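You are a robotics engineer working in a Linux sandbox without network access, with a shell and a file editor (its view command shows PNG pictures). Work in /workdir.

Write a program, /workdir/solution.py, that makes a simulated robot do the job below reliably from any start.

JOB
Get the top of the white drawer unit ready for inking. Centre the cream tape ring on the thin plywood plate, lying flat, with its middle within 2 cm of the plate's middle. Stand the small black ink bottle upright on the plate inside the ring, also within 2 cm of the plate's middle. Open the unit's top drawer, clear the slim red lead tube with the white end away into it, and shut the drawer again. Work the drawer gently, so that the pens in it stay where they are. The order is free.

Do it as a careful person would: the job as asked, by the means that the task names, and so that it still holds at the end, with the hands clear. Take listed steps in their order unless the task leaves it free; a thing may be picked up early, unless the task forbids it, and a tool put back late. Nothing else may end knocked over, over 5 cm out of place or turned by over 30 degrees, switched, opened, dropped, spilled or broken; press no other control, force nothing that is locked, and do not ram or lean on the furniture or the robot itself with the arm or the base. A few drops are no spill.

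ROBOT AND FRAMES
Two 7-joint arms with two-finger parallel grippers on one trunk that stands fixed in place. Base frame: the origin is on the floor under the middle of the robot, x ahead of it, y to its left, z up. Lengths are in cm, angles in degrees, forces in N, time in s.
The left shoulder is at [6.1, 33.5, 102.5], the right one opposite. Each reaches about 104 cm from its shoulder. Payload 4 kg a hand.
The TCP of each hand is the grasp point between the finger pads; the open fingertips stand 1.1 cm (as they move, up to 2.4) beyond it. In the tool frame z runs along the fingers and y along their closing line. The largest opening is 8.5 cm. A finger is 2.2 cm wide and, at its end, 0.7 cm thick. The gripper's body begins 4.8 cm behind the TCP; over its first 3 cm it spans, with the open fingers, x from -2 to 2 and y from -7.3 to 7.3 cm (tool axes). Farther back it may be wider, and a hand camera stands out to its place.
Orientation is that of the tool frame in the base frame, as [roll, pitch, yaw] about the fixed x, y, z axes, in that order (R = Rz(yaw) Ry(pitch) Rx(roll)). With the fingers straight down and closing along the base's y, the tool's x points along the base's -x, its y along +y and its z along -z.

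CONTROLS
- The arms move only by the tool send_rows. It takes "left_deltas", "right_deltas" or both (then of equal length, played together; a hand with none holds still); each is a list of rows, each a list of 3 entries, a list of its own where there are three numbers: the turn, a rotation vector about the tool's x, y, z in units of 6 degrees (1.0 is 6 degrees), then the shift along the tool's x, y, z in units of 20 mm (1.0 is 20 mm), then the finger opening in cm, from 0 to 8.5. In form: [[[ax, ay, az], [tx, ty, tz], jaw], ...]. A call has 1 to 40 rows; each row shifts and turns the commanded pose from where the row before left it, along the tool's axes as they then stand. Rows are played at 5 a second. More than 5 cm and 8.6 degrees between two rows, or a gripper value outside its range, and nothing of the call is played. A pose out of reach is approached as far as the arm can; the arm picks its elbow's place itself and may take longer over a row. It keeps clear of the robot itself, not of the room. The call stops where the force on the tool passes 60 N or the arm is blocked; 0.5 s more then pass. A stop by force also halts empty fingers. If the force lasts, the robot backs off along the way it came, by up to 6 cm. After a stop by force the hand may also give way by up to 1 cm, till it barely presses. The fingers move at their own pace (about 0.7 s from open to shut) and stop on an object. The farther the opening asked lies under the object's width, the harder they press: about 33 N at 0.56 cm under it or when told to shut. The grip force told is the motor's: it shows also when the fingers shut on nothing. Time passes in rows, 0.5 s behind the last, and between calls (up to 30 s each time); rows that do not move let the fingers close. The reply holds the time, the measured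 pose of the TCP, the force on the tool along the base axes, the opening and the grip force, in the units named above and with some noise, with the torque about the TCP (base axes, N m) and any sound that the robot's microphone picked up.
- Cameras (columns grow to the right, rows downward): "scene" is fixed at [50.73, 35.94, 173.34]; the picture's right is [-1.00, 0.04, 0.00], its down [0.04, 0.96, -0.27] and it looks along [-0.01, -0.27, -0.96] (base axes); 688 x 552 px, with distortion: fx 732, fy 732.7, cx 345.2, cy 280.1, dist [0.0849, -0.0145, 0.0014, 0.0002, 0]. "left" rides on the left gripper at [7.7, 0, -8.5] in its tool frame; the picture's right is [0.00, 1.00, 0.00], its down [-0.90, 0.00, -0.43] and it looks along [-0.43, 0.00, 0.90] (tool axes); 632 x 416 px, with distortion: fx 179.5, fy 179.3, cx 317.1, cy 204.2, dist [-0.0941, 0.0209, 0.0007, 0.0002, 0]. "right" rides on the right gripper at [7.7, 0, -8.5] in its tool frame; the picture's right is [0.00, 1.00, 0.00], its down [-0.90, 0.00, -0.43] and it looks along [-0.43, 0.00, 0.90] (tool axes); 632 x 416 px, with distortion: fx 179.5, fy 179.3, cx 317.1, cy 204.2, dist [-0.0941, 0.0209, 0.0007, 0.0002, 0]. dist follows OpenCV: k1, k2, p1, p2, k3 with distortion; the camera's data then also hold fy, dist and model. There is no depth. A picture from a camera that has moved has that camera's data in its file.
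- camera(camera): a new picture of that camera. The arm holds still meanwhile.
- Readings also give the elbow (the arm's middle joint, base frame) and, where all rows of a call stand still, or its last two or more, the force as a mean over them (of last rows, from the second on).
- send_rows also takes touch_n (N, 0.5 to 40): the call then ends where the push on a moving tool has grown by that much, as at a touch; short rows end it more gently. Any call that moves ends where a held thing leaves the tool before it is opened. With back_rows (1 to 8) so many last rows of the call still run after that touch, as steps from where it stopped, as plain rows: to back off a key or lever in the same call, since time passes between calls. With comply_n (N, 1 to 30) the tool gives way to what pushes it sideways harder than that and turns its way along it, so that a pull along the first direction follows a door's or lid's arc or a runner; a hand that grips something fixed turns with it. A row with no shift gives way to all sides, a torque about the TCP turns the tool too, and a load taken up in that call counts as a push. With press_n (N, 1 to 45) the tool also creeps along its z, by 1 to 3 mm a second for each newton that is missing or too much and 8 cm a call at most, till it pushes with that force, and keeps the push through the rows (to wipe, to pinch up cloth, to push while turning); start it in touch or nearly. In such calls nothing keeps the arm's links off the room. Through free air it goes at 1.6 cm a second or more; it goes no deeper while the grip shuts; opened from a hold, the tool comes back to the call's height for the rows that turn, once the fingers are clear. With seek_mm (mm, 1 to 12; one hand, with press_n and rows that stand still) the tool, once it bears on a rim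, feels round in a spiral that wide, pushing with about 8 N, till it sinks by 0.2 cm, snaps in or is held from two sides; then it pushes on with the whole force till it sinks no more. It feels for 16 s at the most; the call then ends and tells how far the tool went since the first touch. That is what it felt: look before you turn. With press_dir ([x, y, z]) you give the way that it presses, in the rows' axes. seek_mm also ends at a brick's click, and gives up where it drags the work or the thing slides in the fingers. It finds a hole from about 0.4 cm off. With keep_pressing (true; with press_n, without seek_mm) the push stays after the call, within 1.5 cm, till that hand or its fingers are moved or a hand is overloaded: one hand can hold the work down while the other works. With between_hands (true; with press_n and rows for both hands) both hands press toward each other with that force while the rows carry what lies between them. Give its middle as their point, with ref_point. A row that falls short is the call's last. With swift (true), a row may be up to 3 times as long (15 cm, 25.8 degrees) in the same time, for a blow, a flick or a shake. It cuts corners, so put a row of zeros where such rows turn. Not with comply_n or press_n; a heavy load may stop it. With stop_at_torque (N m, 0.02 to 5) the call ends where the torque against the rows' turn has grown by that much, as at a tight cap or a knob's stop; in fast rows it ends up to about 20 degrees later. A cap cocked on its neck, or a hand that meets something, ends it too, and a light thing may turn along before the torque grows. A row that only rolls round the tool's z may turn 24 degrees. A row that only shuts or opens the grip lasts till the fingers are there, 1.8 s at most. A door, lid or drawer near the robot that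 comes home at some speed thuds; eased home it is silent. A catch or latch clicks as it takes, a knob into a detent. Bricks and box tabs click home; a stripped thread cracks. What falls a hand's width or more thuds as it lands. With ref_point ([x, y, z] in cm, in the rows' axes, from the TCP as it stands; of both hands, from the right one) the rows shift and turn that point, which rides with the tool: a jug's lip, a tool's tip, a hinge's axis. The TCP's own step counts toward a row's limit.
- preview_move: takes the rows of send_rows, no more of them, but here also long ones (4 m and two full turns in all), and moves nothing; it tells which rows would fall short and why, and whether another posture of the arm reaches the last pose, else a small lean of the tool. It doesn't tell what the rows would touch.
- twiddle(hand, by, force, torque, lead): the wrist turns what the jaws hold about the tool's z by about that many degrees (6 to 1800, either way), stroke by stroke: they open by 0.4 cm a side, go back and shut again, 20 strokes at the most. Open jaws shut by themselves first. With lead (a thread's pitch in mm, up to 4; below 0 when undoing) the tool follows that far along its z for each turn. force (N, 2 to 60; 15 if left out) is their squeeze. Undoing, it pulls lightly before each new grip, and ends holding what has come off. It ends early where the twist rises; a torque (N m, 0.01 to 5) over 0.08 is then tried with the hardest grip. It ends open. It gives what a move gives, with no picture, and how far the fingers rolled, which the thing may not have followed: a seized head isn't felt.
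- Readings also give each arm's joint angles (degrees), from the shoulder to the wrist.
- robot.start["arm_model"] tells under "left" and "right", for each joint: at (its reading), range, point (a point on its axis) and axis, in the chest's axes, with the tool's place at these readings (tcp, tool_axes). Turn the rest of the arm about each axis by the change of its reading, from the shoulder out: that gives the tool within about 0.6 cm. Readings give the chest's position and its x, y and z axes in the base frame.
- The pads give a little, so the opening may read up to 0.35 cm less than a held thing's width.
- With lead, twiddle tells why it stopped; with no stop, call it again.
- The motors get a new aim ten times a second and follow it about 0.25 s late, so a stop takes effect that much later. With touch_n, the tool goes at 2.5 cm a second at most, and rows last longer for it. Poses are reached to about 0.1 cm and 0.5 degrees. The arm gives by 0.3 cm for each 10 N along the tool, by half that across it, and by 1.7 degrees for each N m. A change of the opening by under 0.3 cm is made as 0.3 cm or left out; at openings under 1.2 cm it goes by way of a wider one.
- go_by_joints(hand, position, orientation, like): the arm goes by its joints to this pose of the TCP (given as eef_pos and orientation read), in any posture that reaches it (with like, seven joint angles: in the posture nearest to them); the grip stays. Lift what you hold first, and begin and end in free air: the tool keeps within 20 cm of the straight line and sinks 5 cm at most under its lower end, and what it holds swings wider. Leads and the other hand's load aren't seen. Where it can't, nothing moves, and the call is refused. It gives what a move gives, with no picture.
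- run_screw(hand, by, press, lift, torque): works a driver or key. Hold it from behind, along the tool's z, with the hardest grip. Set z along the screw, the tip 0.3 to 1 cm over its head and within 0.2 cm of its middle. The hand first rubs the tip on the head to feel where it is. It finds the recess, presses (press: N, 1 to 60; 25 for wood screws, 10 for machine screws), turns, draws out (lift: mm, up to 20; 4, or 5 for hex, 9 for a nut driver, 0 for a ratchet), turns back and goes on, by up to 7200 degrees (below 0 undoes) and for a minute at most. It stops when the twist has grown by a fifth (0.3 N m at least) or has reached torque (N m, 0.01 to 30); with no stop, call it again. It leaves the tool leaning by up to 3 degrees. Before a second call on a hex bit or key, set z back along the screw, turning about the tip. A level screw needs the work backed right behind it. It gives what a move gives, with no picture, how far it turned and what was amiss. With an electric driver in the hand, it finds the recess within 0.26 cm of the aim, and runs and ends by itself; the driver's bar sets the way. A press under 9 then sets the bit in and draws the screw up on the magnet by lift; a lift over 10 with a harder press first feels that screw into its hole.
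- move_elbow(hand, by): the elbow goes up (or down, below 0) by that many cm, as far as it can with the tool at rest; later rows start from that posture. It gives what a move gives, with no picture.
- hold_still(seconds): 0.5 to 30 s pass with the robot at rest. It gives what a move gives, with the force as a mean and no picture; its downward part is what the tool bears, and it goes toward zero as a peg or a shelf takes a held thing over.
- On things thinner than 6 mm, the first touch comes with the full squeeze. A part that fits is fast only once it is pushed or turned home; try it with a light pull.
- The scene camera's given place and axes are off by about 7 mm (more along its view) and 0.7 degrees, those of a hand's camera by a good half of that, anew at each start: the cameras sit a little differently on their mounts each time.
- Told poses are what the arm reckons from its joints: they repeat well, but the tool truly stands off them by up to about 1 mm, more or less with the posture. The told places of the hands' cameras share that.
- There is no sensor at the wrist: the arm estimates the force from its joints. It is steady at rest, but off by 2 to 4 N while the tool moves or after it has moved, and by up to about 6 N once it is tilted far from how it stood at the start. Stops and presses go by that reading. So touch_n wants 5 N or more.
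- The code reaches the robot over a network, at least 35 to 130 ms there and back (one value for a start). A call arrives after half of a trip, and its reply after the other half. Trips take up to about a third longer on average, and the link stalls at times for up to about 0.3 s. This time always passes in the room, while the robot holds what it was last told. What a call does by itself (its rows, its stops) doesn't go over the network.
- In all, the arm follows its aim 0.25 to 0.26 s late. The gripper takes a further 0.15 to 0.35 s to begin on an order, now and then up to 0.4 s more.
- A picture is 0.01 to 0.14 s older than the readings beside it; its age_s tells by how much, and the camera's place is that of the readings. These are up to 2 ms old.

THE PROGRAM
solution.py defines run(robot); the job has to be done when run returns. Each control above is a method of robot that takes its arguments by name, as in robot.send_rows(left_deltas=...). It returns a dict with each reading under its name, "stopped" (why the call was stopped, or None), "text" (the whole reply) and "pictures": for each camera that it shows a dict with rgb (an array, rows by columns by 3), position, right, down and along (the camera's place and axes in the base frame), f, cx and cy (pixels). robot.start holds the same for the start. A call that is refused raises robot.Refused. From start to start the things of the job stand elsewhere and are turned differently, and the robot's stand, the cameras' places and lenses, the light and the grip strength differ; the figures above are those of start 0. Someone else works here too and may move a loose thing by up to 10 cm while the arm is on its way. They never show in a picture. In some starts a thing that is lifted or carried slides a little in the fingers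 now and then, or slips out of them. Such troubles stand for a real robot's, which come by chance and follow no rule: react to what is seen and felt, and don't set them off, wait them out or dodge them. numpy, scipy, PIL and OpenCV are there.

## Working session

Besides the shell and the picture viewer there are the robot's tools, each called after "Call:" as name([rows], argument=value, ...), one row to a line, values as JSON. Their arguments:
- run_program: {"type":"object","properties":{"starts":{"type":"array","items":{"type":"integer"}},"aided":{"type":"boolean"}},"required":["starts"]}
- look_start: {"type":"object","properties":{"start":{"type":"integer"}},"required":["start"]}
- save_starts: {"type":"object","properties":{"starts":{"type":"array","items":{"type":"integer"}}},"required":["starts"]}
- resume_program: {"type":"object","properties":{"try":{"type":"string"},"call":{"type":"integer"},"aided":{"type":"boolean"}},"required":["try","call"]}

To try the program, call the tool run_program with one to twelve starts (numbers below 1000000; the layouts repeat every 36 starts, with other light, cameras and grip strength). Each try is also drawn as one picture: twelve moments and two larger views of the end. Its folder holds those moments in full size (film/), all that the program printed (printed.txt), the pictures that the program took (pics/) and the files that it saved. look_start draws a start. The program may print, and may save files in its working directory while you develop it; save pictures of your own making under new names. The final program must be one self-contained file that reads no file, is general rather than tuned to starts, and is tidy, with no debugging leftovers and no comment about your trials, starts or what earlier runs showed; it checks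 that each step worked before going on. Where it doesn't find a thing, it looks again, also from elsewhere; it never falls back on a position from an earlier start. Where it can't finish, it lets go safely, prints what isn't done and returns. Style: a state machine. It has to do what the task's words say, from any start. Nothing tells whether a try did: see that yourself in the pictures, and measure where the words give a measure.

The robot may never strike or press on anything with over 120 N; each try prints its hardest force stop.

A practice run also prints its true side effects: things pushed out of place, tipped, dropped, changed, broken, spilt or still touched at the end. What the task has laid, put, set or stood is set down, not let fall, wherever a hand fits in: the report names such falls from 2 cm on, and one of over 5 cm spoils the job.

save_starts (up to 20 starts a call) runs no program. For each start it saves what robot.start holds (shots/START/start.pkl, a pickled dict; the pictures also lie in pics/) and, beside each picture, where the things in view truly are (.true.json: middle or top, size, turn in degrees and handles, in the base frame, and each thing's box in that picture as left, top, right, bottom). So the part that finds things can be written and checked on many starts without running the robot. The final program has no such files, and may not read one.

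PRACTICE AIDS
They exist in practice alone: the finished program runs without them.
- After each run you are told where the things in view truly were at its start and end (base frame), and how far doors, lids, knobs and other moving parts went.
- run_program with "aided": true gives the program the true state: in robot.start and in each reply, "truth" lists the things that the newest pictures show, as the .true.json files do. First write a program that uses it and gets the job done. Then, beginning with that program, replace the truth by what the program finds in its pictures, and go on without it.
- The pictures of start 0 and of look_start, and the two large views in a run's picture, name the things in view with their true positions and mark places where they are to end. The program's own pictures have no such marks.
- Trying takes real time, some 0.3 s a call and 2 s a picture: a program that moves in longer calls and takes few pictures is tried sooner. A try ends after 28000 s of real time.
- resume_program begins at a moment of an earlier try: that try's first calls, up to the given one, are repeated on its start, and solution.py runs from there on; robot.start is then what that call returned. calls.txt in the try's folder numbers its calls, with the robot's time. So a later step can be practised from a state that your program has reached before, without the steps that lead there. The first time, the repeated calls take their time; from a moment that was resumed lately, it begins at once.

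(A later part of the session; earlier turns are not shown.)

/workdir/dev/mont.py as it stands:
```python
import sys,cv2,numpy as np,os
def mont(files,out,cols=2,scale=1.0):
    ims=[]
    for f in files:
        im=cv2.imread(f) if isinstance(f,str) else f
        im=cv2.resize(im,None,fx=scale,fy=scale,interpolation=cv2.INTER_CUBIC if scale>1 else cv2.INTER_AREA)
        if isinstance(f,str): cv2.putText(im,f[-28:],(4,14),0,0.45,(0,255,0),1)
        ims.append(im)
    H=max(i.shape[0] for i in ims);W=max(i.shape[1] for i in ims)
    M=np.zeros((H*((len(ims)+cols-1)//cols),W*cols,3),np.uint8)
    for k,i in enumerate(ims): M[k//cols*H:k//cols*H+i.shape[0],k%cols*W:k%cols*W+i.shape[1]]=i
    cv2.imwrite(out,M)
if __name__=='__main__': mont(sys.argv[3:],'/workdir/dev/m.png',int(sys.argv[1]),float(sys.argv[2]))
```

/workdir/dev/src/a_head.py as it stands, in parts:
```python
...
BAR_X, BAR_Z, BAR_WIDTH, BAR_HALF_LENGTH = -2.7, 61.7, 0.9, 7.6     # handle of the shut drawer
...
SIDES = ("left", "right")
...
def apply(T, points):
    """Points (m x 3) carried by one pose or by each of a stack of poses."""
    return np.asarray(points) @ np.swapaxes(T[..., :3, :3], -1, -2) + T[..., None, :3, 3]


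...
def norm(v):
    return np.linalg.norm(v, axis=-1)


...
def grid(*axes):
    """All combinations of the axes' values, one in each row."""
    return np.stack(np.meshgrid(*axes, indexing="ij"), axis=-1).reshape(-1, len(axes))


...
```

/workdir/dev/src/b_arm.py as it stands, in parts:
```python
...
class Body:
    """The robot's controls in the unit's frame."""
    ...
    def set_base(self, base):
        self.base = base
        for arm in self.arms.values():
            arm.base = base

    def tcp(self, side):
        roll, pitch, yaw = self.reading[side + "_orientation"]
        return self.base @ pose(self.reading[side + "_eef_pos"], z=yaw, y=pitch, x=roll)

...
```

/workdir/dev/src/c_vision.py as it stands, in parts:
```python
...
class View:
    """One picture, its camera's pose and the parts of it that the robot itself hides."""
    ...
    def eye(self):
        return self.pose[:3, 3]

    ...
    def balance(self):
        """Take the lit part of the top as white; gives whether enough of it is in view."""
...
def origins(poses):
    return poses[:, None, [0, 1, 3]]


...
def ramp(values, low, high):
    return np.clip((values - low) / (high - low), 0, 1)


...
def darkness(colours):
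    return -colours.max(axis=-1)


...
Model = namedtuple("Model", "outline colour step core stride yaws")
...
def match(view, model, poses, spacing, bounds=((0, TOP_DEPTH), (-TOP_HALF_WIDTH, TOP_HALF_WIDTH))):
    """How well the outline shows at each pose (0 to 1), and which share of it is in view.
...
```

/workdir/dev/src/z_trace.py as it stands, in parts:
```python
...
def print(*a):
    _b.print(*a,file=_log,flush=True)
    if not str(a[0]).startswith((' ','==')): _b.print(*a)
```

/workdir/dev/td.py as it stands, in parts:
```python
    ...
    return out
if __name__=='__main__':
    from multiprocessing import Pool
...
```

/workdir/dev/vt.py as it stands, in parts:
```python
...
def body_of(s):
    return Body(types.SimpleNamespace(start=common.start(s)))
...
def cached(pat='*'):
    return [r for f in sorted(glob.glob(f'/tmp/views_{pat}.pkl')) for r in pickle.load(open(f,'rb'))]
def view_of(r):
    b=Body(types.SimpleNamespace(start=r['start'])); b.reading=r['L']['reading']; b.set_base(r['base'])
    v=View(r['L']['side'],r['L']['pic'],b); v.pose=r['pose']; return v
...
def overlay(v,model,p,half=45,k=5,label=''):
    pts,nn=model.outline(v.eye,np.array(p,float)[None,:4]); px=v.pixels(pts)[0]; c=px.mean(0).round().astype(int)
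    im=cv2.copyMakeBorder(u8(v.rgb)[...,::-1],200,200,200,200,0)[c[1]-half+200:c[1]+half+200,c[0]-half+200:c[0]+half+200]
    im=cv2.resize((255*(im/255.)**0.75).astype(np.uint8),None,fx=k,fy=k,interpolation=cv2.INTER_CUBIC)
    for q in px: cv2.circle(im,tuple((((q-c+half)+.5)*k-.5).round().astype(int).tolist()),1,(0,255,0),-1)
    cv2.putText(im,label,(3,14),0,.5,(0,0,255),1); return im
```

View /workdir/dev/m.png

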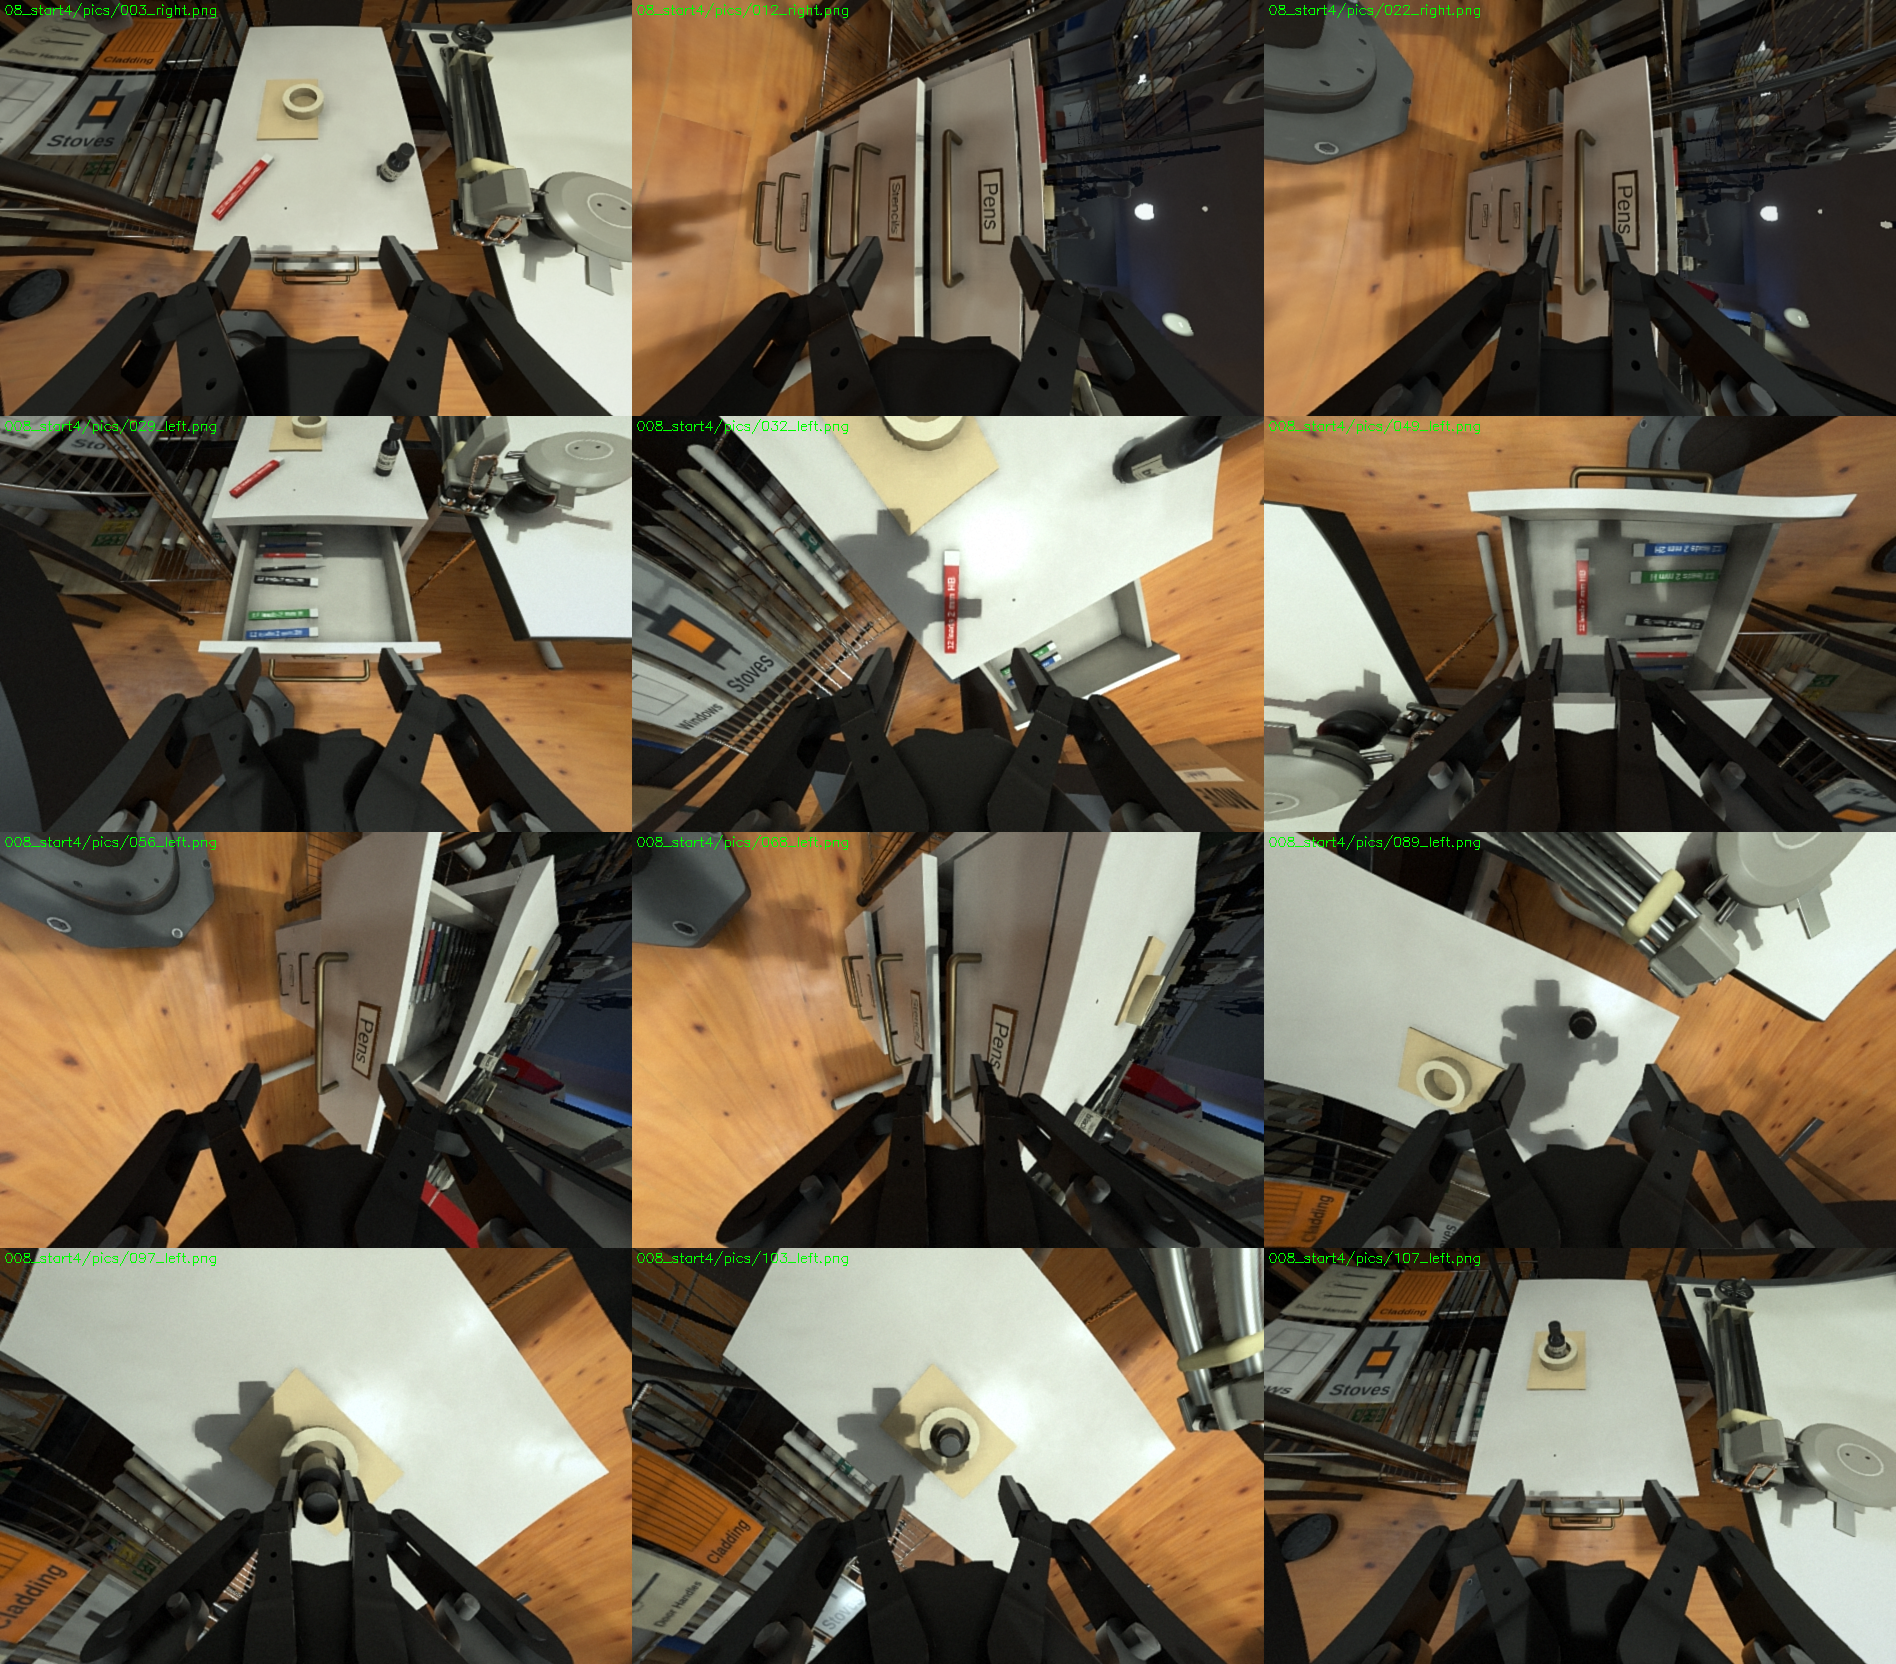

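```bash
cd /workdir/dev; for d in ../runs/00[78]*; do echo -n "$(basename $d) "; awk '/^== CENTRE/{f=1} /^== STAND/{f=0} f' $d/log.txt | grep -E "plan|gap [67]\." | sed -E 's/.*plan (left|right) (\[[^]]*\]).*/\2/; s/.*gap ([0-9.]+ [0-9.]+).*/\1;/' | head -6 | tr '\n' ' '; echo; done
python - <<'E'
from vt import *
for s in range(0,36,5):
    b=body_of(s)
    for side in SIDES:
        p=b.reading['pictures'][side]; v=View(side,p,b); M=np.linalg.inv(b.tcp(side))@v.told
        print(s,side,M[:3,3].round(2),M[:3,2].round(2),round(p['f']),end=' | ')
    print()
for r in cached():
    if r['held']:
        L=r['L']; print(r['id'],L['state'],{k:(v[3].round(2),v[4].round(1)) for k,v in r['T'].items() if k!='travel' and v[3]>70.5})
E
```

```text
007_start0 
007_start3 
008_start1 [0, 0, False] 7.03 8.8; 7.03 8.9; 7.03 8.6; 7.03 8.3; 
008_start10 [0, 24, False] 6.97 16.9; [0, 45, 0] [0, 34, False] 6.97 14.1; [0, 45, 0] 
008_start13 [0, 12, False] 7.22 15.0; 7.25 12.4; 7.25 12.8; 7.25 13.0; 
008_start14 [0, 12, False] 7.15 19.3; 7.15 18.9; 7.15 18.5; 7.15 18.4; 
008_start16 [15, 57, False] 6.99 15.0; [0, 45, 0] [0, 57, False] 7.12 22.7; 7.12 22.9; 
008_start17 [0, 42, False] 6.87 4.6; [0, 45, 0] [0, 42, False] 6.87 4.5; [0, 45, 0] 
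008_start2 [30, 24, False] 6.91 7.8; [0, 45, 0] [30, 24, False] 6.88 7.6; [0, 45, 0] 
008_start22 [0, 53, False] 7.22 15.4; 7.22 15.5; 7.22 15.1; 7.22 15.4; 
008_start27 [0, 42, False] 7.16 20.8; 7.16 20.2; 7.16 20.3; 7.16 21.0; 
008_start29 [0, 53, False] 7.24 13.1; 7.24 12.8; 7.24 12.3; 7.24 12.6; 
008_start31 [0, 0, False] 7.15 19.1; 7.15 18.8; 7.15 19.3; 7.15 18.6; 
008_start4 [0, 12, False] 7.2 15.0; 7.2 12.7; 7.2 12.4; 7.2 12.4; 
0 left [ 7.68 -0.11 -8.45] [-0.43  0.    0.9 ] 180 | 0 right [ 7.71  0.01 -8.53] [-0.43  0.    0.9 ] 180 | 
5 left [ 7.63  0.11 -8.42] [-0.43 -0.    0.9 ] 180 | 5 right [ 7.67 -0.04 -8.53] [-0.43 -0.    0.9 ] 180 | 
10 left [ 7.81  0.   -8.43] [-0.43  0.    0.9 ] 180 | 10 right [ 7.69  0.02 -8.54] [-0.43  0.    0.9 ] 180 | 
15 left [ 7.62  0.08 -8.45] [-0.43  0.    0.9 ] 180 | 15 right [ 7.7  -0.06 -8.53] [-0.43  0.    0.9 ] 180 | 
20 left [ 7.6  -0.06 -8.43] [-0.43 -0.    0.9 ] 180 | 20 right [ 7.7  -0.02 -8.57] [-0.43 -0.    0.9 ] 180 | 
25 left [ 7.65 -0.13 -8.41] [-0.43  0.    0.9 ] 180 | 25 right [ 7.73  0.02 -8.57] [-0.43 -0.    0.9 ] 180 | 
30 left [ 7.77  0.1  -8.44] [-0.43 -0.    0.9 ] 180 | 30 right [ 7.66 -0.01 -8.56] [-0.43 -0.    0.9 ] 180 | 
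35 left [ 7.77 -0.02 -8.42] [-0.43  0.    0.9 ] 180 | 35 right [ 7.68  0.03 -8.54] [-0.43  0.    0.9 ] 180 | 
1/7 STOW_TUBE {'tube': (np.float64(71.5), np.float64(0.0))}
1/12 CENTRE_RING {'ring': (np.float64(71.6), np.float64(0.0))}
1/18 STAND_BOTTLE {'bottle': (np.float64(73.3), np.float64(0.0))}
10/7 STOW_TUBE {'tube': (np.float64(71.8), np.float64(0.0))}
13/7 STOW_TUBE {'tube': (np.float64(71.8), np.float64(0.0))}
13/12 CENTRE_RING {'ring': (np.float64(71.5), np.float64(0.0))}
13/15 STAND_BOTTLE {'bottle': (np.float64(73.0), np.float64(1.0))}
14/7 STOW_TUBE {'tube': (np.float64(71.6), np.float64(1.0))}
14/12 CENTRE_RING {'ring': (np.float64(71.5), np.float64(0.0))}
14/15 STAND_BOTTLE {'bottle': (np.float64(73.2), np.float64(0.0))}
16/7 STOW_TUBE {'tube': (np.float64(71.7), np.float64(1.0))}
16/16 CENTRE_RING {'ring': (np.float64(71.8), np.float64(0.0))}
16/19 STAND_BOTTLE {'bottle': (np.float64(73.1), np.float64(0.0))}
17/7 STOW_TUBE {'tube': (np.float64(71.9), np.float64(0.0))}
2/7 STOW_TUBE {'tube': (np.float64(71.9), np.float64(0.0))}
22/7 STOW_TUBE {'tube': (np.float64(71.7), np.float64(0.0))}
22/12 CENTRE_RING {'ring': (np.float64(71.5), np.float64(0.0))}
22/15 STAND_BOTTLE {'bottle': (np.float64(73.0), np.float64(0.0))}
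27/7 STOW_TUBE {'tube': (np.float64(71.6), np.float64(0.0))}
27/13 CENTRE_RING {'ring': (np.float64(71.5), np.float64(0.0))}
27/22 STAND_BOTTLE {'bottle': (np.float64(73.1), np.float64(1.0))}
29/7 STOW_TUBE {'tube': (np.float64(71.7), np.float64(1.0))}
29/12 CENTRE_RING {'ring': (np.float64(71.6), np.float64(0.0))}
29/15 STAND_BOTTLE {'bottle': (np.float64(73.3), np.float64(0.0))}
31/10 CENTRE_RING {'ring': (np.float64(71.6), np.float64(0.0))}
31/13 STAND_BOTTLE {'bottle': (np.float64(73.2), np.float64(1.0))}
31/17 STOW_TUBE {'tube': (np.float64(71.7), np.float64(0.0))}
4/7 STOW_TUBE {'tube': (np.float64(71.7), np.float64(0.0))}
4/12 CENTRE_RING {'ring': (np.float64(71.6), np.float64(1.0))}
4/15 STAND_BOTTLE {'bottle': (np.float64(72.9), np.float64(0.0))}awk: fatal: cannot open file `../runs/007_start0/log.txt' for reading: No such file or directory
awk: fatal: cannot open file `../runs/007_start3/log.txt' for reading: No such file or directory
```

```bash
cd /workdir/dev; cat > th.py <<'E'
from vt import *
RR=cached()
def handle_outline(eye, poses):
    """Both flanks of the handle's bar and of its posts."""
    post = BAR_HALF_LENGTH - BAR_WIDTH / 2
    bar, posts = grid([BAR_X], np.linspace(-6, 6, 9), [0]), grid(BAR_X + np.array([0.9, 1.5, 2.1]), (-post, post), [0])
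    points = origins(poses) + np.vstack([bar, posts])
    across = np.cross(points - eye, np.repeat([[0, 1, 0], [1, 0, 0]], [len(bar), len(posts)], axis=0))
    across /= norm(across)[..., None]
    across = np.hstack([across, -across])
    return np.hstack([points, points]) + BAR_WIDTH / 2 * across, across
def is_brass(c): return ramp(c[...,0]-c[...,2],0.1,0.3)*ramp(darkness(c),0.3,0.6)
H=Model(handle_outline,is_brass,lambda i,o:(o-i).mean(axis=-1)/0.4,0,0,[0])
def one(i):
    r=RR[i]; v=view_of(r); tr=r['T']['travel']
    if v.eye[0]>-tr+1 or r['held']: return None
    if not v.balance(): v.top_colour=np.log(np.array([205,205,205.]))
    T=np.arange(-1,34,0.05); poses=np.c_[-T,0*T,0*T,0*T+BAR_Z]
    d=norm(v.eye-[-tr-2.7,0,BAR_Z])
    sc,sh=match(v,H,poses,max(0.2,1.2*d/180),((-999,999),(-999,999)))
    k=sc.argmax(); far=np.where(abs(T-tr)>1.0,sc,-1); near=np.where(abs(T-tr)<=1.0,sc,-1); kn=near.argmax()
    return r['id'],r['L']['state'][:6],round(d),round(tr,1),'err %.2f sc %.2f sh %.1f | far %.1f %.2f'%(T[kn]-tr,sc[kn],sh[kn],T[far.argmax()],far.max()),(v.eye).round().tolist()
if __name__=='__main__':
    from multiprocessing import Pool
    R=[x for x in Pool(2).map(one,range(len(RR))) if x]
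    for x in sorted(R,key=lambda x:(x[2]>25,x[1])): print(*x)
E
python th.py
```

```text
multiprocessing.pool.RemoteTraceback: 
"""
Traceback (most recent call last):
  File "/workdir/dev/th.py", line 22, in one
    return r['id'],r['L']['state'][:6],round(d),round(tr,1),'err %.2f sc %.2f sh %.1f | far %.1f %.2f'%(T[kn]-tr,sc[kn],sh[kn],T[far.argmax()],far.max()),(v.eye).round().tolist()
                   ~~~~~~^^^^^^^^^
KeyError: 'state'
"""

The above exception was the direct cause of the following exception:

Traceback (most recent call last):
  File "/workdir/dev/th.py", line 25, in <module>
    R=[x for x in Pool(2).map(one,range(len(RR))) if x]
                  ~~~~~~~~~~~^^^^^^^^^^^^^^^^^^^^
KeyError: 'state'
```

```bash
cd /workdir/dev; sed -i "s/r\['L'\]\['state'\]/r['L'].get('state','?')/" th.py; python th.py | cut -c1-100
```

```text
0/3 ? 18 0.6 err -0.65 sc 0.74 sh 1.0 | far 6.1 0.34 [-19.0, -1.0, 70.0]
0/4 ? 17 21.9 err -0.68 sc 0.63 sh 1.0 | far 19.9 0.38 [-39.0, -1.0, 70.0]
0/8 ? 18 21.9 err -0.42 sc 0.64 sh 1.0 | far 5.6 0.58 [-39.0, -2.0, 72.0]
0/9 ? 17 0.0 err -0.30 sc 0.69 sh 1.0 | far 2.2 0.62 [-16.0, -1.0, 72.0]
3/3 ? 17 0.6 err -0.65 sc 0.64 sh 1.0 | far 3.0 0.34 [-18.0, -1.0, 70.0]
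3/4 ? 16 22.0 err -0.68 sc 0.72 sh 1.0 | far 20.1 0.40 [-39.0, -1.0, 70.0]
3/8 ? 17 22.0 err -0.13 sc 0.60 sh 1.0 | far 23.8 0.41 [-36.0, 7.0, 72.0]
3/9 ? 16 -0.0 err 0.90 sc 0.48 sh 0.8 | far 1.2 0.58 [-13.0, 7.0, 72.0]
1/3 OPEN_D 17 0.6 err -0.70 sc 0.52 sh 1.0 | far 4.0 0.49 [-17.0, 7.0, 69.0]
1/4 OPEN_D 16 21.9 err -0.74 sc 0.43 sh 0.7 | far 23.0 0.37 [-38.0, 8.0, 68.0]
10/3 OPEN_D 17 0.6 err -0.30 sc 0.73 sh 1.0 | far 5.6 0.34 [-12.0, 8.0, 75.0]
10/4 OPEN_D 16 21.9 err -0.31 sc 0.55 sh 0.9 | far 20.8 0.33 [-32.0, 8.0, 74.0]
13/3 OPEN_D 17 0.6 err -0.95 sc 0.66 sh 1.0 | far -0.4 0.56 [-18.0, -1.0, 70.0]
13/4 OPEN_D 16 22.0 err -0.92 sc 0.58 sh 1.0 | far 21.0 0.44 [-39.0, -1.0, 70.0]
14/3 OPEN_D 17 0.6 err -0.70 sc 0.73 sh 1.0 | far 3.6 0.51 [-18.0, -1.0, 70.0]
14/4 OPEN_D 16 22.0 err -0.81 sc 0.66 sh 1.0 | far 8.0 0.36 [-39.0, -1.0, 70.0]
16/3 OPEN_D 18 0.6 err -1.00 sc 0.51 sh 1.0 | far -0.4 0.50 [-18.0, -1.0, 71.0]
16/4 OPEN_D 17 22.0 err -0.96 sc 0.48 sh 0.9 | far 20.9 0.51 [-39.0, -0.0, 70.0]
17/3 OPEN_D 17 0.6 err -0.05 sc 0.45 sh 1.0 | far 6.1 0.46 [-13.0, 8.0, 74.0]
17/4 OPEN_D 16 22.0 err -0.18 sc 0.56 sh 0.8 | far 13.9 0.26 [-33.0, 8.0, 74.0]
2/3 OPEN_D 18 0.6 err -0.85 sc 0.66 sh 1.0 | far 3.6 0.52 [-19.0, 4.0, 70.0]
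2/4 OPEN_D 17 21.9 err -0.95 sc 0.54 sh 0.9 | far 19.6 0.42 [-39.0, 4.0, 70.0]
22/3 OPEN_D 16 0.6 err -1.00 sc 0.52 sh 1.0 | far -0.6 0.70 [-18.0, -1.0, 70.0]
22/4 OPEN_D 16 22.1 err -0.98 sc 0.49 sh 1.0 | far 20.8 0.60 [-38.0, -1.0, 69.0]
27/3 OPEN_D 17 0.6 err -0.80 sc 0.73 sh 1.0 | far 3.6 0.50 [-18.0, -1.0, 70.0]
27/4 OPEN_D 16 21.9 err -0.82 sc 0.69 sh 1.0 | far 19.8 0.45 [-39.0, -1.0, 69.0]
29/3 OPEN_D 18 0.6 err -0.75 sc 0.67 sh 1.0 | far 2.7 0.43 [-18.0, -1.0, 71.0]
29/4 OPEN_D 17 22.0 err -0.88 sc 0.63 sh 1.0 | far 7.0 0.33 [-39.0, -1.0, 70.0]
31/3 OPEN_D 17 0.6 err -1.00 sc 0.59 sh 1.0 | far -0.5 0.69 [-18.0, -1.0, 70.0]
31/4 OPEN_D 16 22.1 err -0.96 sc 0.55 sh 1.0 | far 21.0 0.63 [-39.0, -0.0, 69.0]
4/3 OPEN_D 17 0.6 err -0.80 sc 0.75 sh 1.0 | far 5.7 0.34 [-18.0, -1.0, 70.0]
4/4 OPEN_D 16 21.9 err -0.72 sc 0.69 sh 1.0 | far 6.9 0.38 [-39.0, -1.0, 70.0]
1/9 SHUT_D 18 21.9 err 0.01 sc 0.75 sh 1.0 | far 23.1 0.57 [-39.0, -8.0, 69.0]
1/10 SHUT_D 17 0.0 err 0.00 sc 0.83 sh 1.0 | far 1.1 0.70 [-16.0, -8.0, 69.0]
10/9 SHUT_D 18 21.9 err 0.09 sc 0.53 sh 1.0 | far 16.1 0.23 [-31.0, -15.0, 70.0]
10/10 SHUT_D 17 -0.0 err 0.20 sc 0.58 sh 0.9 | far 1.0 0.30 [-8.0, -15.0, 69.0]
13/9 SHUT_D 18 22.0 err -0.62 sc 0.61 sh 1.0 | far 1.7 0.30 [-36.0, 8.0, 73.0]
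13/10 SHUT_D 17 -0.0 err 0.90 sc 0.54 sh 0.8 | far 1.0 0.57 [-13.0, 8.0, 72.0]
14/9 SHUT_D 18 22.0 err -0.16 sc 0.66 sh 1.0 | far 23.6 0.43 [-37.0, -8.0, 73.0]
14/10 SHUT_D 17 -0.0 err -0.20 sc 0.63 sh 0.9 | far 1.4 0.57 [-13.0, -8.0, 72.0]
16/10 SHUT_D 17 22.0 err -0.26 sc 0.71 sh 1.0 | far 23.1 0.43 [-33.0, -15.0, 67.0]
16/11 SHUT_D 16 0.0 err -0.20 sc 0.90 sh 0.8 | far 2.1 0.40 [-10.0, -14.0, 66.0]
17/9 SHUT_D 17 22.0 err -0.23 sc 0.57 sh 1.0 | far 11.8 0.35 [-34.0, 8.0, 74.0]
17/10 SHUT_D 16 0.0 err 0.75 sc 0.57 sh 0.9 | far 5.5 0.35 [-11.0, 8.0, 73.0]
2/9 SHUT_D 17 21.9 err -0.15 sc 0.82 sh 1.0 | far 22.9 0.50 [-37.0, 7.0, 71.0]
2/10 SHUT_D 16 0.0 err -0.15 sc 0.82 sh 0.9 | far 1.0 0.53 [-14.0, 8.0, 70.0]
22/9 SHUT_D 16 22.1 err -0.73 sc 0.74 sh 1.0 | far 24.0 0.30 [-32.0, -13.0, 67.0]
22/10 SHUT_D 15 0.0 err -0.65 sc 0.85 sh 0.8 | far 1.6 0.54 [-10.0, -13.0, 67.0]
27/10 SHUT_D 17 21.9 err -0.22 sc 0.82 sh 1.0 | far 20.6 0.55 [-32.0, -14.0, 67.0]
27/11 SHUT_D 16 -0.0 err -0.15 sc 0.86 sh 1.0 | far 1.8 0.56 [-10.0, -13.0, 67.0]
29/9 SHUT_D 18 22.0 err -0.38 sc 0.79 sh 1.0 | far 29.1 0.42 [-33.0, -15.0, 67.0]
29/10 SHUT_D 17 0.0 err -0.45 sc 0.92 sh 0.7 | far 2.2 0.36 [-10.0, -14.0, 67.0]
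31/19 SHUT_D 18 22.1 err -0.01 sc 0.54 sh 1.0 | far 12.1 0.37 [-34.0, -8.0, 74.0]
31/20 SHUT_D 17 0.0 err 0.90 sc 0.66 sh 1.0 | far 1.0 0.69 [-12.0, -8.0, 73.0]
4/9 SHUT_D 18 21.9 err -0.07 sc 0.58 sh 1.0 | far 16.2 0.31 [-34.0, 8.0, 75.0]
4/10 SHUT_D 17 0.0 err 0.50 sc 0.53 sh 0.9 | far 1.1 0.33 [-12.0, 8.0, 74.0]
0/1 ? 35 0.6 err 0.00 sc 0.63 sh 1.0 | far 2.2 0.56 [-3.0, -0.0, 96.0]
0/2 ? 31 0.6 err 0.00 sc 0.30 sh 0.5 | far 2.2 0.45 [-3.0, 11.0, 91.0]
0/5 ? 29 21.9 err 0.02 sc 0.48 sh 0.8 | far 19.1 0.16 [-23.0, -8.0, 90.0]
0/14 ? 35 0.0 err 0.10 sc 0.53 sh 1.0 | far 2.3 0.47 [-3.0, -0.0, 96.0]
3/1 ? 34 0.6 err 0.20 sc 0.64 sh 1.0 | far 2.3 0.54 [-2.0, 0.0, 96.0]
3/2 ? 31 0.6 err -0.05 sc 0.26 sh 0.5 | far 2.1 0.39 [-3.0, 11.0, 91.0]
3/5 ? 29 22.0 err 0.07 sc 0.65 sh 0.8 | far 19.5 0.35 [-22.0, -7.0, 90.0]
3/14 ? 34 -0.0 err 0.20 sc 0.59 sh 1.0 | far 2.3 0.53 [-2.0, -0.0, 96.0]
1/5 STOW_T 28 21.9 err -0.09 sc 0.65 sh 0.9 | far 18.4 0.14 [-25.0, 1.0, 90.0]
10/5 STOW_T 28 21.9 err -0.11 sc 0.77 sh 0.9 | far 19.7 0.23 [-25.0, -1.0, 90.0]
14/5 STOW_T 29 22.0 err -0.01 sc 0.70 sh 1.0 | far 20.0 0.23 [-25.0, 0.0, 91.0]
17/5 STOW_T 28 22.0 err 0.02 sc 0.65 sh 0.9 | far 18.6 0.31 [-25.0, 0.0, 90.0]
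2/5 STOW_T 29 21.9 err -0.05 sc 0.67 sh 0.7 | far 18.8 0.15 [-24.0, -4.0, 90.0]
27/5 STOW_T 28 21.9 err -0.02 sc 0.59 sh 0.8 | far 19.4 0.36 [-22.0, -7.0, 89.0]
31/5 STOW_T 28 22.1 err -0.16 sc 0.54 sh 1.0 | far 18.4 0.32 [-25.0, -0.0, 90.0]
31/15 STOW_T 28 22.1 err -0.01 sc 0.56 sh 1.0 | far 18.6 0.34 [-25.0, -0.0, 90.0]
4/5 STOW_T 29 21.9 err -0.02 sc 0.58 sh 0.9 | far 18.4 0.24 [-25.0, 0.0, 91.0]
1/1 SURVEY 35 0.6 err 0.05 sc 0.56 sh 1.0 | far 2.2 0.50 [-2.0, 1.0, 96.0]
1/2 SURVEY 31 0.6 err -0.10 sc 0.14 sh 0.4 | far 2.2 0.34 [-3.0, 11.0, 90.0]
1/16 SURVEY 36 0.0 err 0.05 sc 0.59 sh 1.0 | far 2.1 0.51 [-2.0, -3.0, 97.0]
1/20 SURVEY 36 0.0 err 0.15 sc 0.65 sh 1.0 | far 2.1 0.58 [-2.0, -3.0, 97.0]
10/1 SURVEY 34 0.6 err 0.05 sc 0.62 sh 1.0 | far 2.2 0.52 [-2.0, -0.0, 96.0]
10/2 SURVEY 31 0.6 err -0.20 sc 0.20 sh 0.4 | far 2.0 0.39 [-2.0, 11.0, 91.0]
10/13 SURVEY 35 -0.0 err 0.15 sc 0.56 sh 1.0 | far 2.4 0.42 [-3.0, 0.0, 97.0]
10/16 SURVEY 35 -0.0 err 0.15 sc 0.52 sh 1.0 | far 2.4 0.41 [-3.0, 0.0, 97.0]
10/19 SURVEY 35 -0.0 err 0.15 sc 0.61 sh 1.0 | far 2.4 0.50 [-3.0, 0.0, 97.0]
10/22 SURVEY 35 -0.0 err 0.15 sc 0.52 sh 1.0 | far 2.4 0.42 [-3.0, 0.0, 97.0]
10/25 SURVEY 35 -0.0 err 0.15 sc 0.48 sh 1.0 | far 2.4 0.44 [-3.0, 0.0, 97.0]
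13/1 SURVEY 34 0.6 err 0.05 sc 0.65 sh 1.0 | far 2.2 0.43 [-2.0, -0.0, 96.0]
13/2 SURVEY 31 0.6 err -0.25 sc 0.27 sh 0.5 | far 1.9 0.29 [-2.0, 11.0, 91.0]
13/17 SURVEY 35 -0.0 err 0.10 sc 0.57 sh 1.0 | far 2.2 0.54 [-2.0, -0.0, 97.0]
14/1 SURVEY 34 0.6 err 0.10 sc 0.62 sh 1.0 | far 2.2 0.55 [-2.0, -0.0, 96.0]
14/2 SURVEY 31 0.6 err -0.05 sc 0.19 sh 0.4 | far 2.1 0.35 [-2.0, 11.0, 91.0]
14/17 SURVEY 36 -0.0 err 0.00 sc 0.50 sh 1.0 | far 2.3 0.44 [-2.0, -0.0, 97.0]
16/1 SURVEY 35 0.6 err 0.20 sc 0.60 sh 1.0 | far 2.3 0.42 [-2.0, -0.0, 96.0]
16/2 SURVEY 32 0.6 err -0.05 sc 0.24 sh 0.5 | far 2.1 0.34 [-2.0, 11.0, 91.0]
16/14 SURVEY 35 0.0 err 0.15 sc 0.62 sh 1.0 | far 2.2 0.43 [-2.0, -1.0, 97.0]
16/21 SURVEY 35 0.0 err 0.10 sc 0.57 sh 1.0 | far 2.2 0.42 [-2.0, -1.0, 97.0]
17/1 SURVEY 35 0.6 err 0.20 sc 0.59 sh 1.0 | far 2.4 0.55 [-2.0, 0.0, 96.0]
17/2 SURVEY 31 0.6 err 0.05 sc 0.14 sh 0.4 | far 2.3 0.39 [-3.0, 11.0, 91.0]
17/13 SURVEY 35 0.0 err 0.05 sc 0.65 sh 1.0 | far 2.2 0.55 [-2.0, 0.0, 96.0]
17/16 SURVEY 34 0.0 err 0.05 sc 0.52 sh 1.0 | far 2.2 0.56 [-2.0, 0.0, 96.0]
17/19 SURVEY 35 0.0 err 0.00 sc 0.58 sh 1.0 | far 2.2 0.52 [-2.0, 0.0, 96.0]
17/22 SURVEY 35 0.0 err 0.05 sc 0.47 sh 1.0 | far 2.2 0.58 [-2.0, 0.0, 96.0]
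17/25 SURVEY 35 0.0 err 0.00 sc 0.59 sh 1.0 | far 2.1 0.53 [-2.0, 0.0, 96.0]
2/1 SURVEY 35 0.6 err -0.05 sc 0.68 sh 1.0 | far 2.1 0.48 [-2.0, -0.0, 97.0]
2/2 SURVEY 32 0.6 err -0.10 sc 0.15 sh 0.4 | far 2.1 0.35 [-3.0, 11.0, 91.0]
2/13 SURVEY 35 0.0 err 0.65 sc 0.50 sh 1.0 | far 2.2 0.49 [-2.0, -1.0, 96.0]
2/16 SURVEY 35 0.0 err 0.10 sc 0.43 sh 1.0 | far 2.2 0.43 [-2.0, -1.0, 96.0]
2/19 SURVEY 35 0.0 err 0.20 sc 0.46 sh 1.0 | far 2.2 0.48 [-2.0, -1.0, 96.0]
2/22 SURVEY 35 0.0 err 0.65 sc 0.46 sh 1.0 | far 2.2 0.46 [-2.0, -1.0, 96.0]
2/25 SURVEY 35 0.0 err 0.15 sc 0.37 sh 1.0 | far 2.2 0.46 [-2.0, -1.0, 96.0]
22/1 SURVEY 34 0.6 err 0.10 sc 0.62 sh 1.0 | far 2.3 0.47 [-2.0, -0.0, 95.0]
22/2 SURVEY 30 0.6 err 0.00 sc 0.27 sh 0.5 | far 2.1 0.42 [-2.0, 11.0, 90.0]
22/17 SURVEY 33 0.0 err 0.00 sc 0.61 sh 1.0 | far 2.0 0.49 [-2.0, -0.0, 95.0]
27/1 SURVEY 34 0.6 err 0.10 sc 0.63 sh 1.0 | far 2.3 0.52 [-2.0, 0.0, 96.0]
27/2 SURVEY 31 0.6 err -0.05 sc 0.25 sh 0.5 | far 2.1 0.39 [-2.0, 11.0, 90.0]
27/17 SURVEY 34 -0.0 err 0.00 sc 0.57 sh 1.0 | far 2.1 0.49 [-2.0, 0.0, 96.0]
27/20 SURVEY 34 -0.0 err 0.00 sc 0.54 sh 1.0 | far 2.1 0.53 [-2.0, 0.0, 96.0]
27/24 SURVEY 34 -0.0 err 0.10 sc 0.55 sh 1.0 | far 2.1 0.46 [-2.0, 0.0, 96.0]
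29/1 SURVEY 35 0.6 err 0.05 sc 0.61 sh 1.0 | far 2.2 0.52 [-2.0, -1.0, 96.0]
29/2 SURVEY 32 0.6 err -0.10 sc 0.24 sh 0.5 | far 2.1 0.40 [-2.0, 11.0, 91.0]
29/17 SURVEY 35 0.0 err 0.10 sc 0.40 sh 1.0 | far 2.2 0.48 [-2.0, -1.0, 97.0]
31/1 SURVEY 34 0.6 err 0.10 sc 0.61 sh 1.0 | far 2.2 0.53 [-2.0, 0.0, 96.0]
31/2 SURVEY 31 0.6 err -0.20 sc 0.14 sh 0.4 | far 2.0 0.40 [-3.0, 11.0, 90.0]
31/21 SURVEY 35 0.0 err 0.00 sc 0.62 sh 1.0 | far 2.2 0.48 [-2.0, -0.0, 96.0]
4/1 SURVEY 34 0.6 err 0.25 sc 0.64 sh 1.0 | far 2.3 0.49 [-2.0, -0.0, 96.0]
4/2 SURVEY 31 0.6 err -0.05 sc 0.24 sh 0.5 | far 2.1 0.34 [-2.0, 11.0, 91.0]
4/17 SURVEY 35 0.0 err 0.00 sc 0.54 sh 1.0 | far 2.3 0.55 [-3.0, 0.0, 97.0]
```

```bash
cd /workdir/dev; cat > t.py <<'E'
from th import *
ims=[]
for id in ('4/3','22/3','31/20','13/10','4/17','17/22'):
    r=[r for r in RR if r['id']==id][0]; v=view_of(r)
    far=v.eye[2]>85
    ims.append(overlay(v,H,[-r['T']['travel'],0,0,BAR_Z],half=50 if far else 100,k=6 if far else 3,label=id))
mont(ims,'m.png',3)
E
python t.py
```

```text
(no output)
```

View /workdir/dev/m.png

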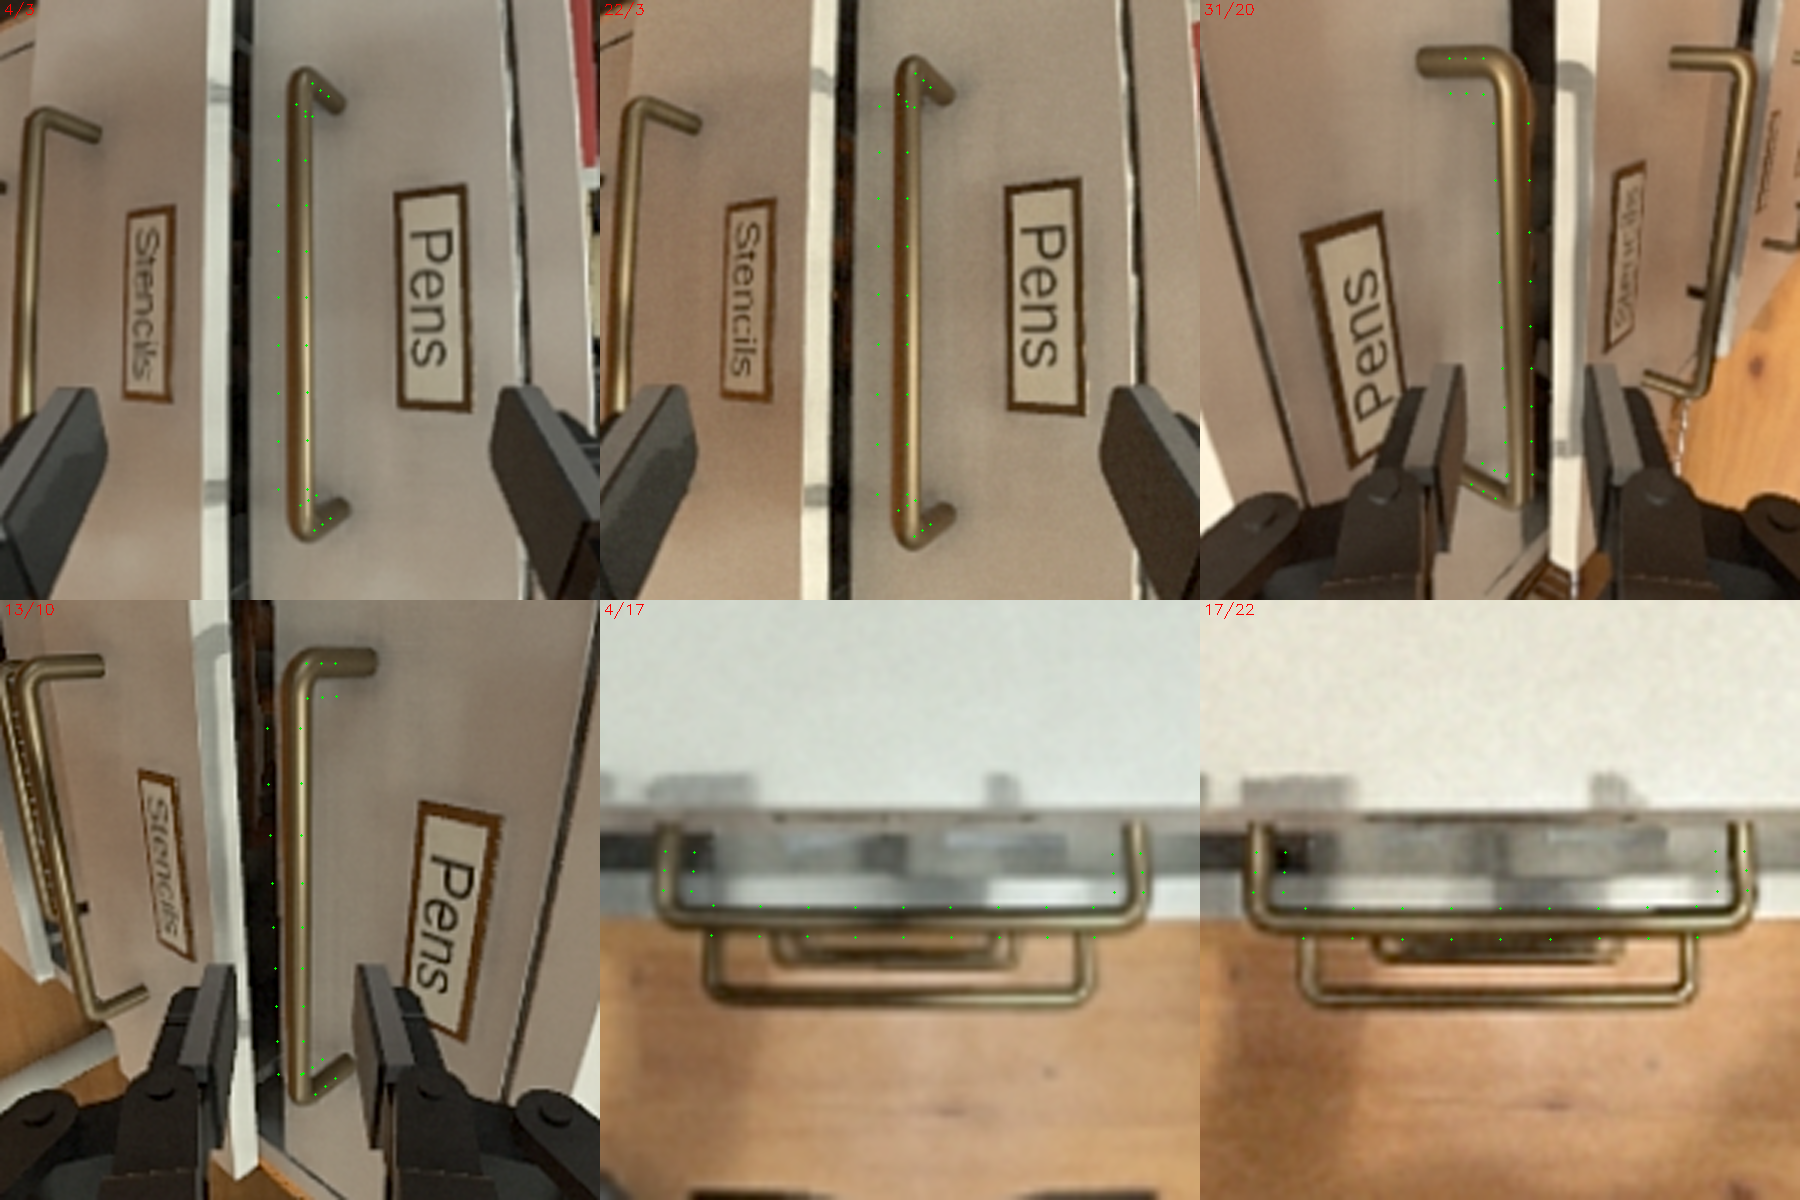

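```bash
cd /workdir/dev; cat > t.py <<'E'
from vt import *
RR=cached()
ids=sorted({r['id'].split('/')[0] for r in RR},key=int)
for side in SIDES:
  for k in (2,99):
    M=[]
    for s in ids:
        A=[r for r in RR if r['id'].split('/')[0]==s and r['L']['side']==side]
        if not A: continue
        r=A[min(k,len(A)-1)]
        m=np.linalg.inv(r['base']@r['told'])@r['pose']
        M.append(np.r_[m[:3,3],Rotation.from_matrix(m[:3,:3]).as_rotvec(degrees=True)])
    M=np.array(M); print(side,k,len(M),'mean',M.mean(0).round(2),'sd',M.std(0).round(2))
for id in ('4/3','22/3','13/3','31/3','4/4','13/9','22/9'):
    r=[r for r in RR if r['id']==id][0]; v=view_of(r); b=Body(types.SimpleNamespace(start=r['start'])); b.reading=r['L']['reading']; b.set_base(r['base'])
    T=b.tcp(r['L']['side']); tr=r['T']['travel']
    t=[t for t in r['L']['truth'] if t['name']=='white unit top drawer'][0]
    print(id,'bar in tool',apply(np.linalg.inv(T),[[BAR_X-tr,0,BAR_Z]]).round(2),'truth handle',apply(r['base'],t['handles']).round(2),tr,'told cam in tool',(np.linalg.inv(T)@r['base']@r['told'])[:3,3].round(2),'cal',(np.linalg.inv(T)@r['pose'])[:3,3].round(2), r['L']['pic'].get('age_s'))
E
python t.py
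```

```text
left 2 8 mean [ 0.12  0.08 -0.33  0.04  0.03 -0.05] sd [0.17 0.14 0.51 0.19 0.24 0.22]
left 99 8 mean [ 0.09  0.05 -0.37  0.02  0.07 -0.11] sd [0.16 0.19 0.48 0.17 0.17 0.21]
right 2 14 mean [ 0.27  0.05  0.3  -0.13 -0.08  0.03] sd [0.34 0.14 0.38 0.37 0.16 0.2 ]
right 99 14 mean [ 0.23  0.06  0.29 -0.15 -0.04  0.06] sd [0.3  0.14 0.41 0.38 0.19 0.19]
4/3 bar in tool [[-0.05 -0.02  7.24]] truth handle [[-3.28  0.04 61.7 ]] 0.6 told cam in tool [ 7.68  0.07 -8.52] cal [ 7.5   0.47 -8.1 ] 0.123
22/3 bar in tool [[-0.08  0.08  7.22]] truth handle [[-3.39  0.06 61.7 ]] 0.6 told cam in tool [ 7.74  0.11 -8.52] cal [ 7.1   0.4  -7.56] 0.021
13/3 bar in tool [[-0.11 -0.02  7.06]] truth handle [[-3.2   0.19 61.7 ]] 0.6 told cam in tool [ 7.71  0.04 -8.47] cal [ 7.43  0.38 -7.89] 0.045
31/3 bar in tool [[-0.16  0.13  7.31]] truth handle [[-3.48  0.13 61.7 ]] 0.6 told cam in tool [ 7.69  0.13 -8.45] cal [ 7.44  0.28 -7.97] 0.029
4/4 bar in tool [[0.09 0.07 6.38]] truth handle [[-24.56   0.07  61.7 ]] 21.92 told cam in tool [ 7.7   0.06 -8.53] cal [ 7.52  0.45 -8.12] 0.102
13/9 bar in tool [[-0.07 -0.02  7.22]] truth handle [[-24.72   0.02  61.7 ]] 21.97 told cam in tool [ 7.66  0.03 -8.38] cal [ 7.73  0.37 -8.62] 0.04
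22/9 bar in tool [[ 0.05 -0.    7.15]] truth handle [[-24.81   0.05  61.7 ]] 22.13 told cam in tool [ 7.62 -0.1  -8.47] cal [ 7.01  0.04 -7.51] 0.045
```

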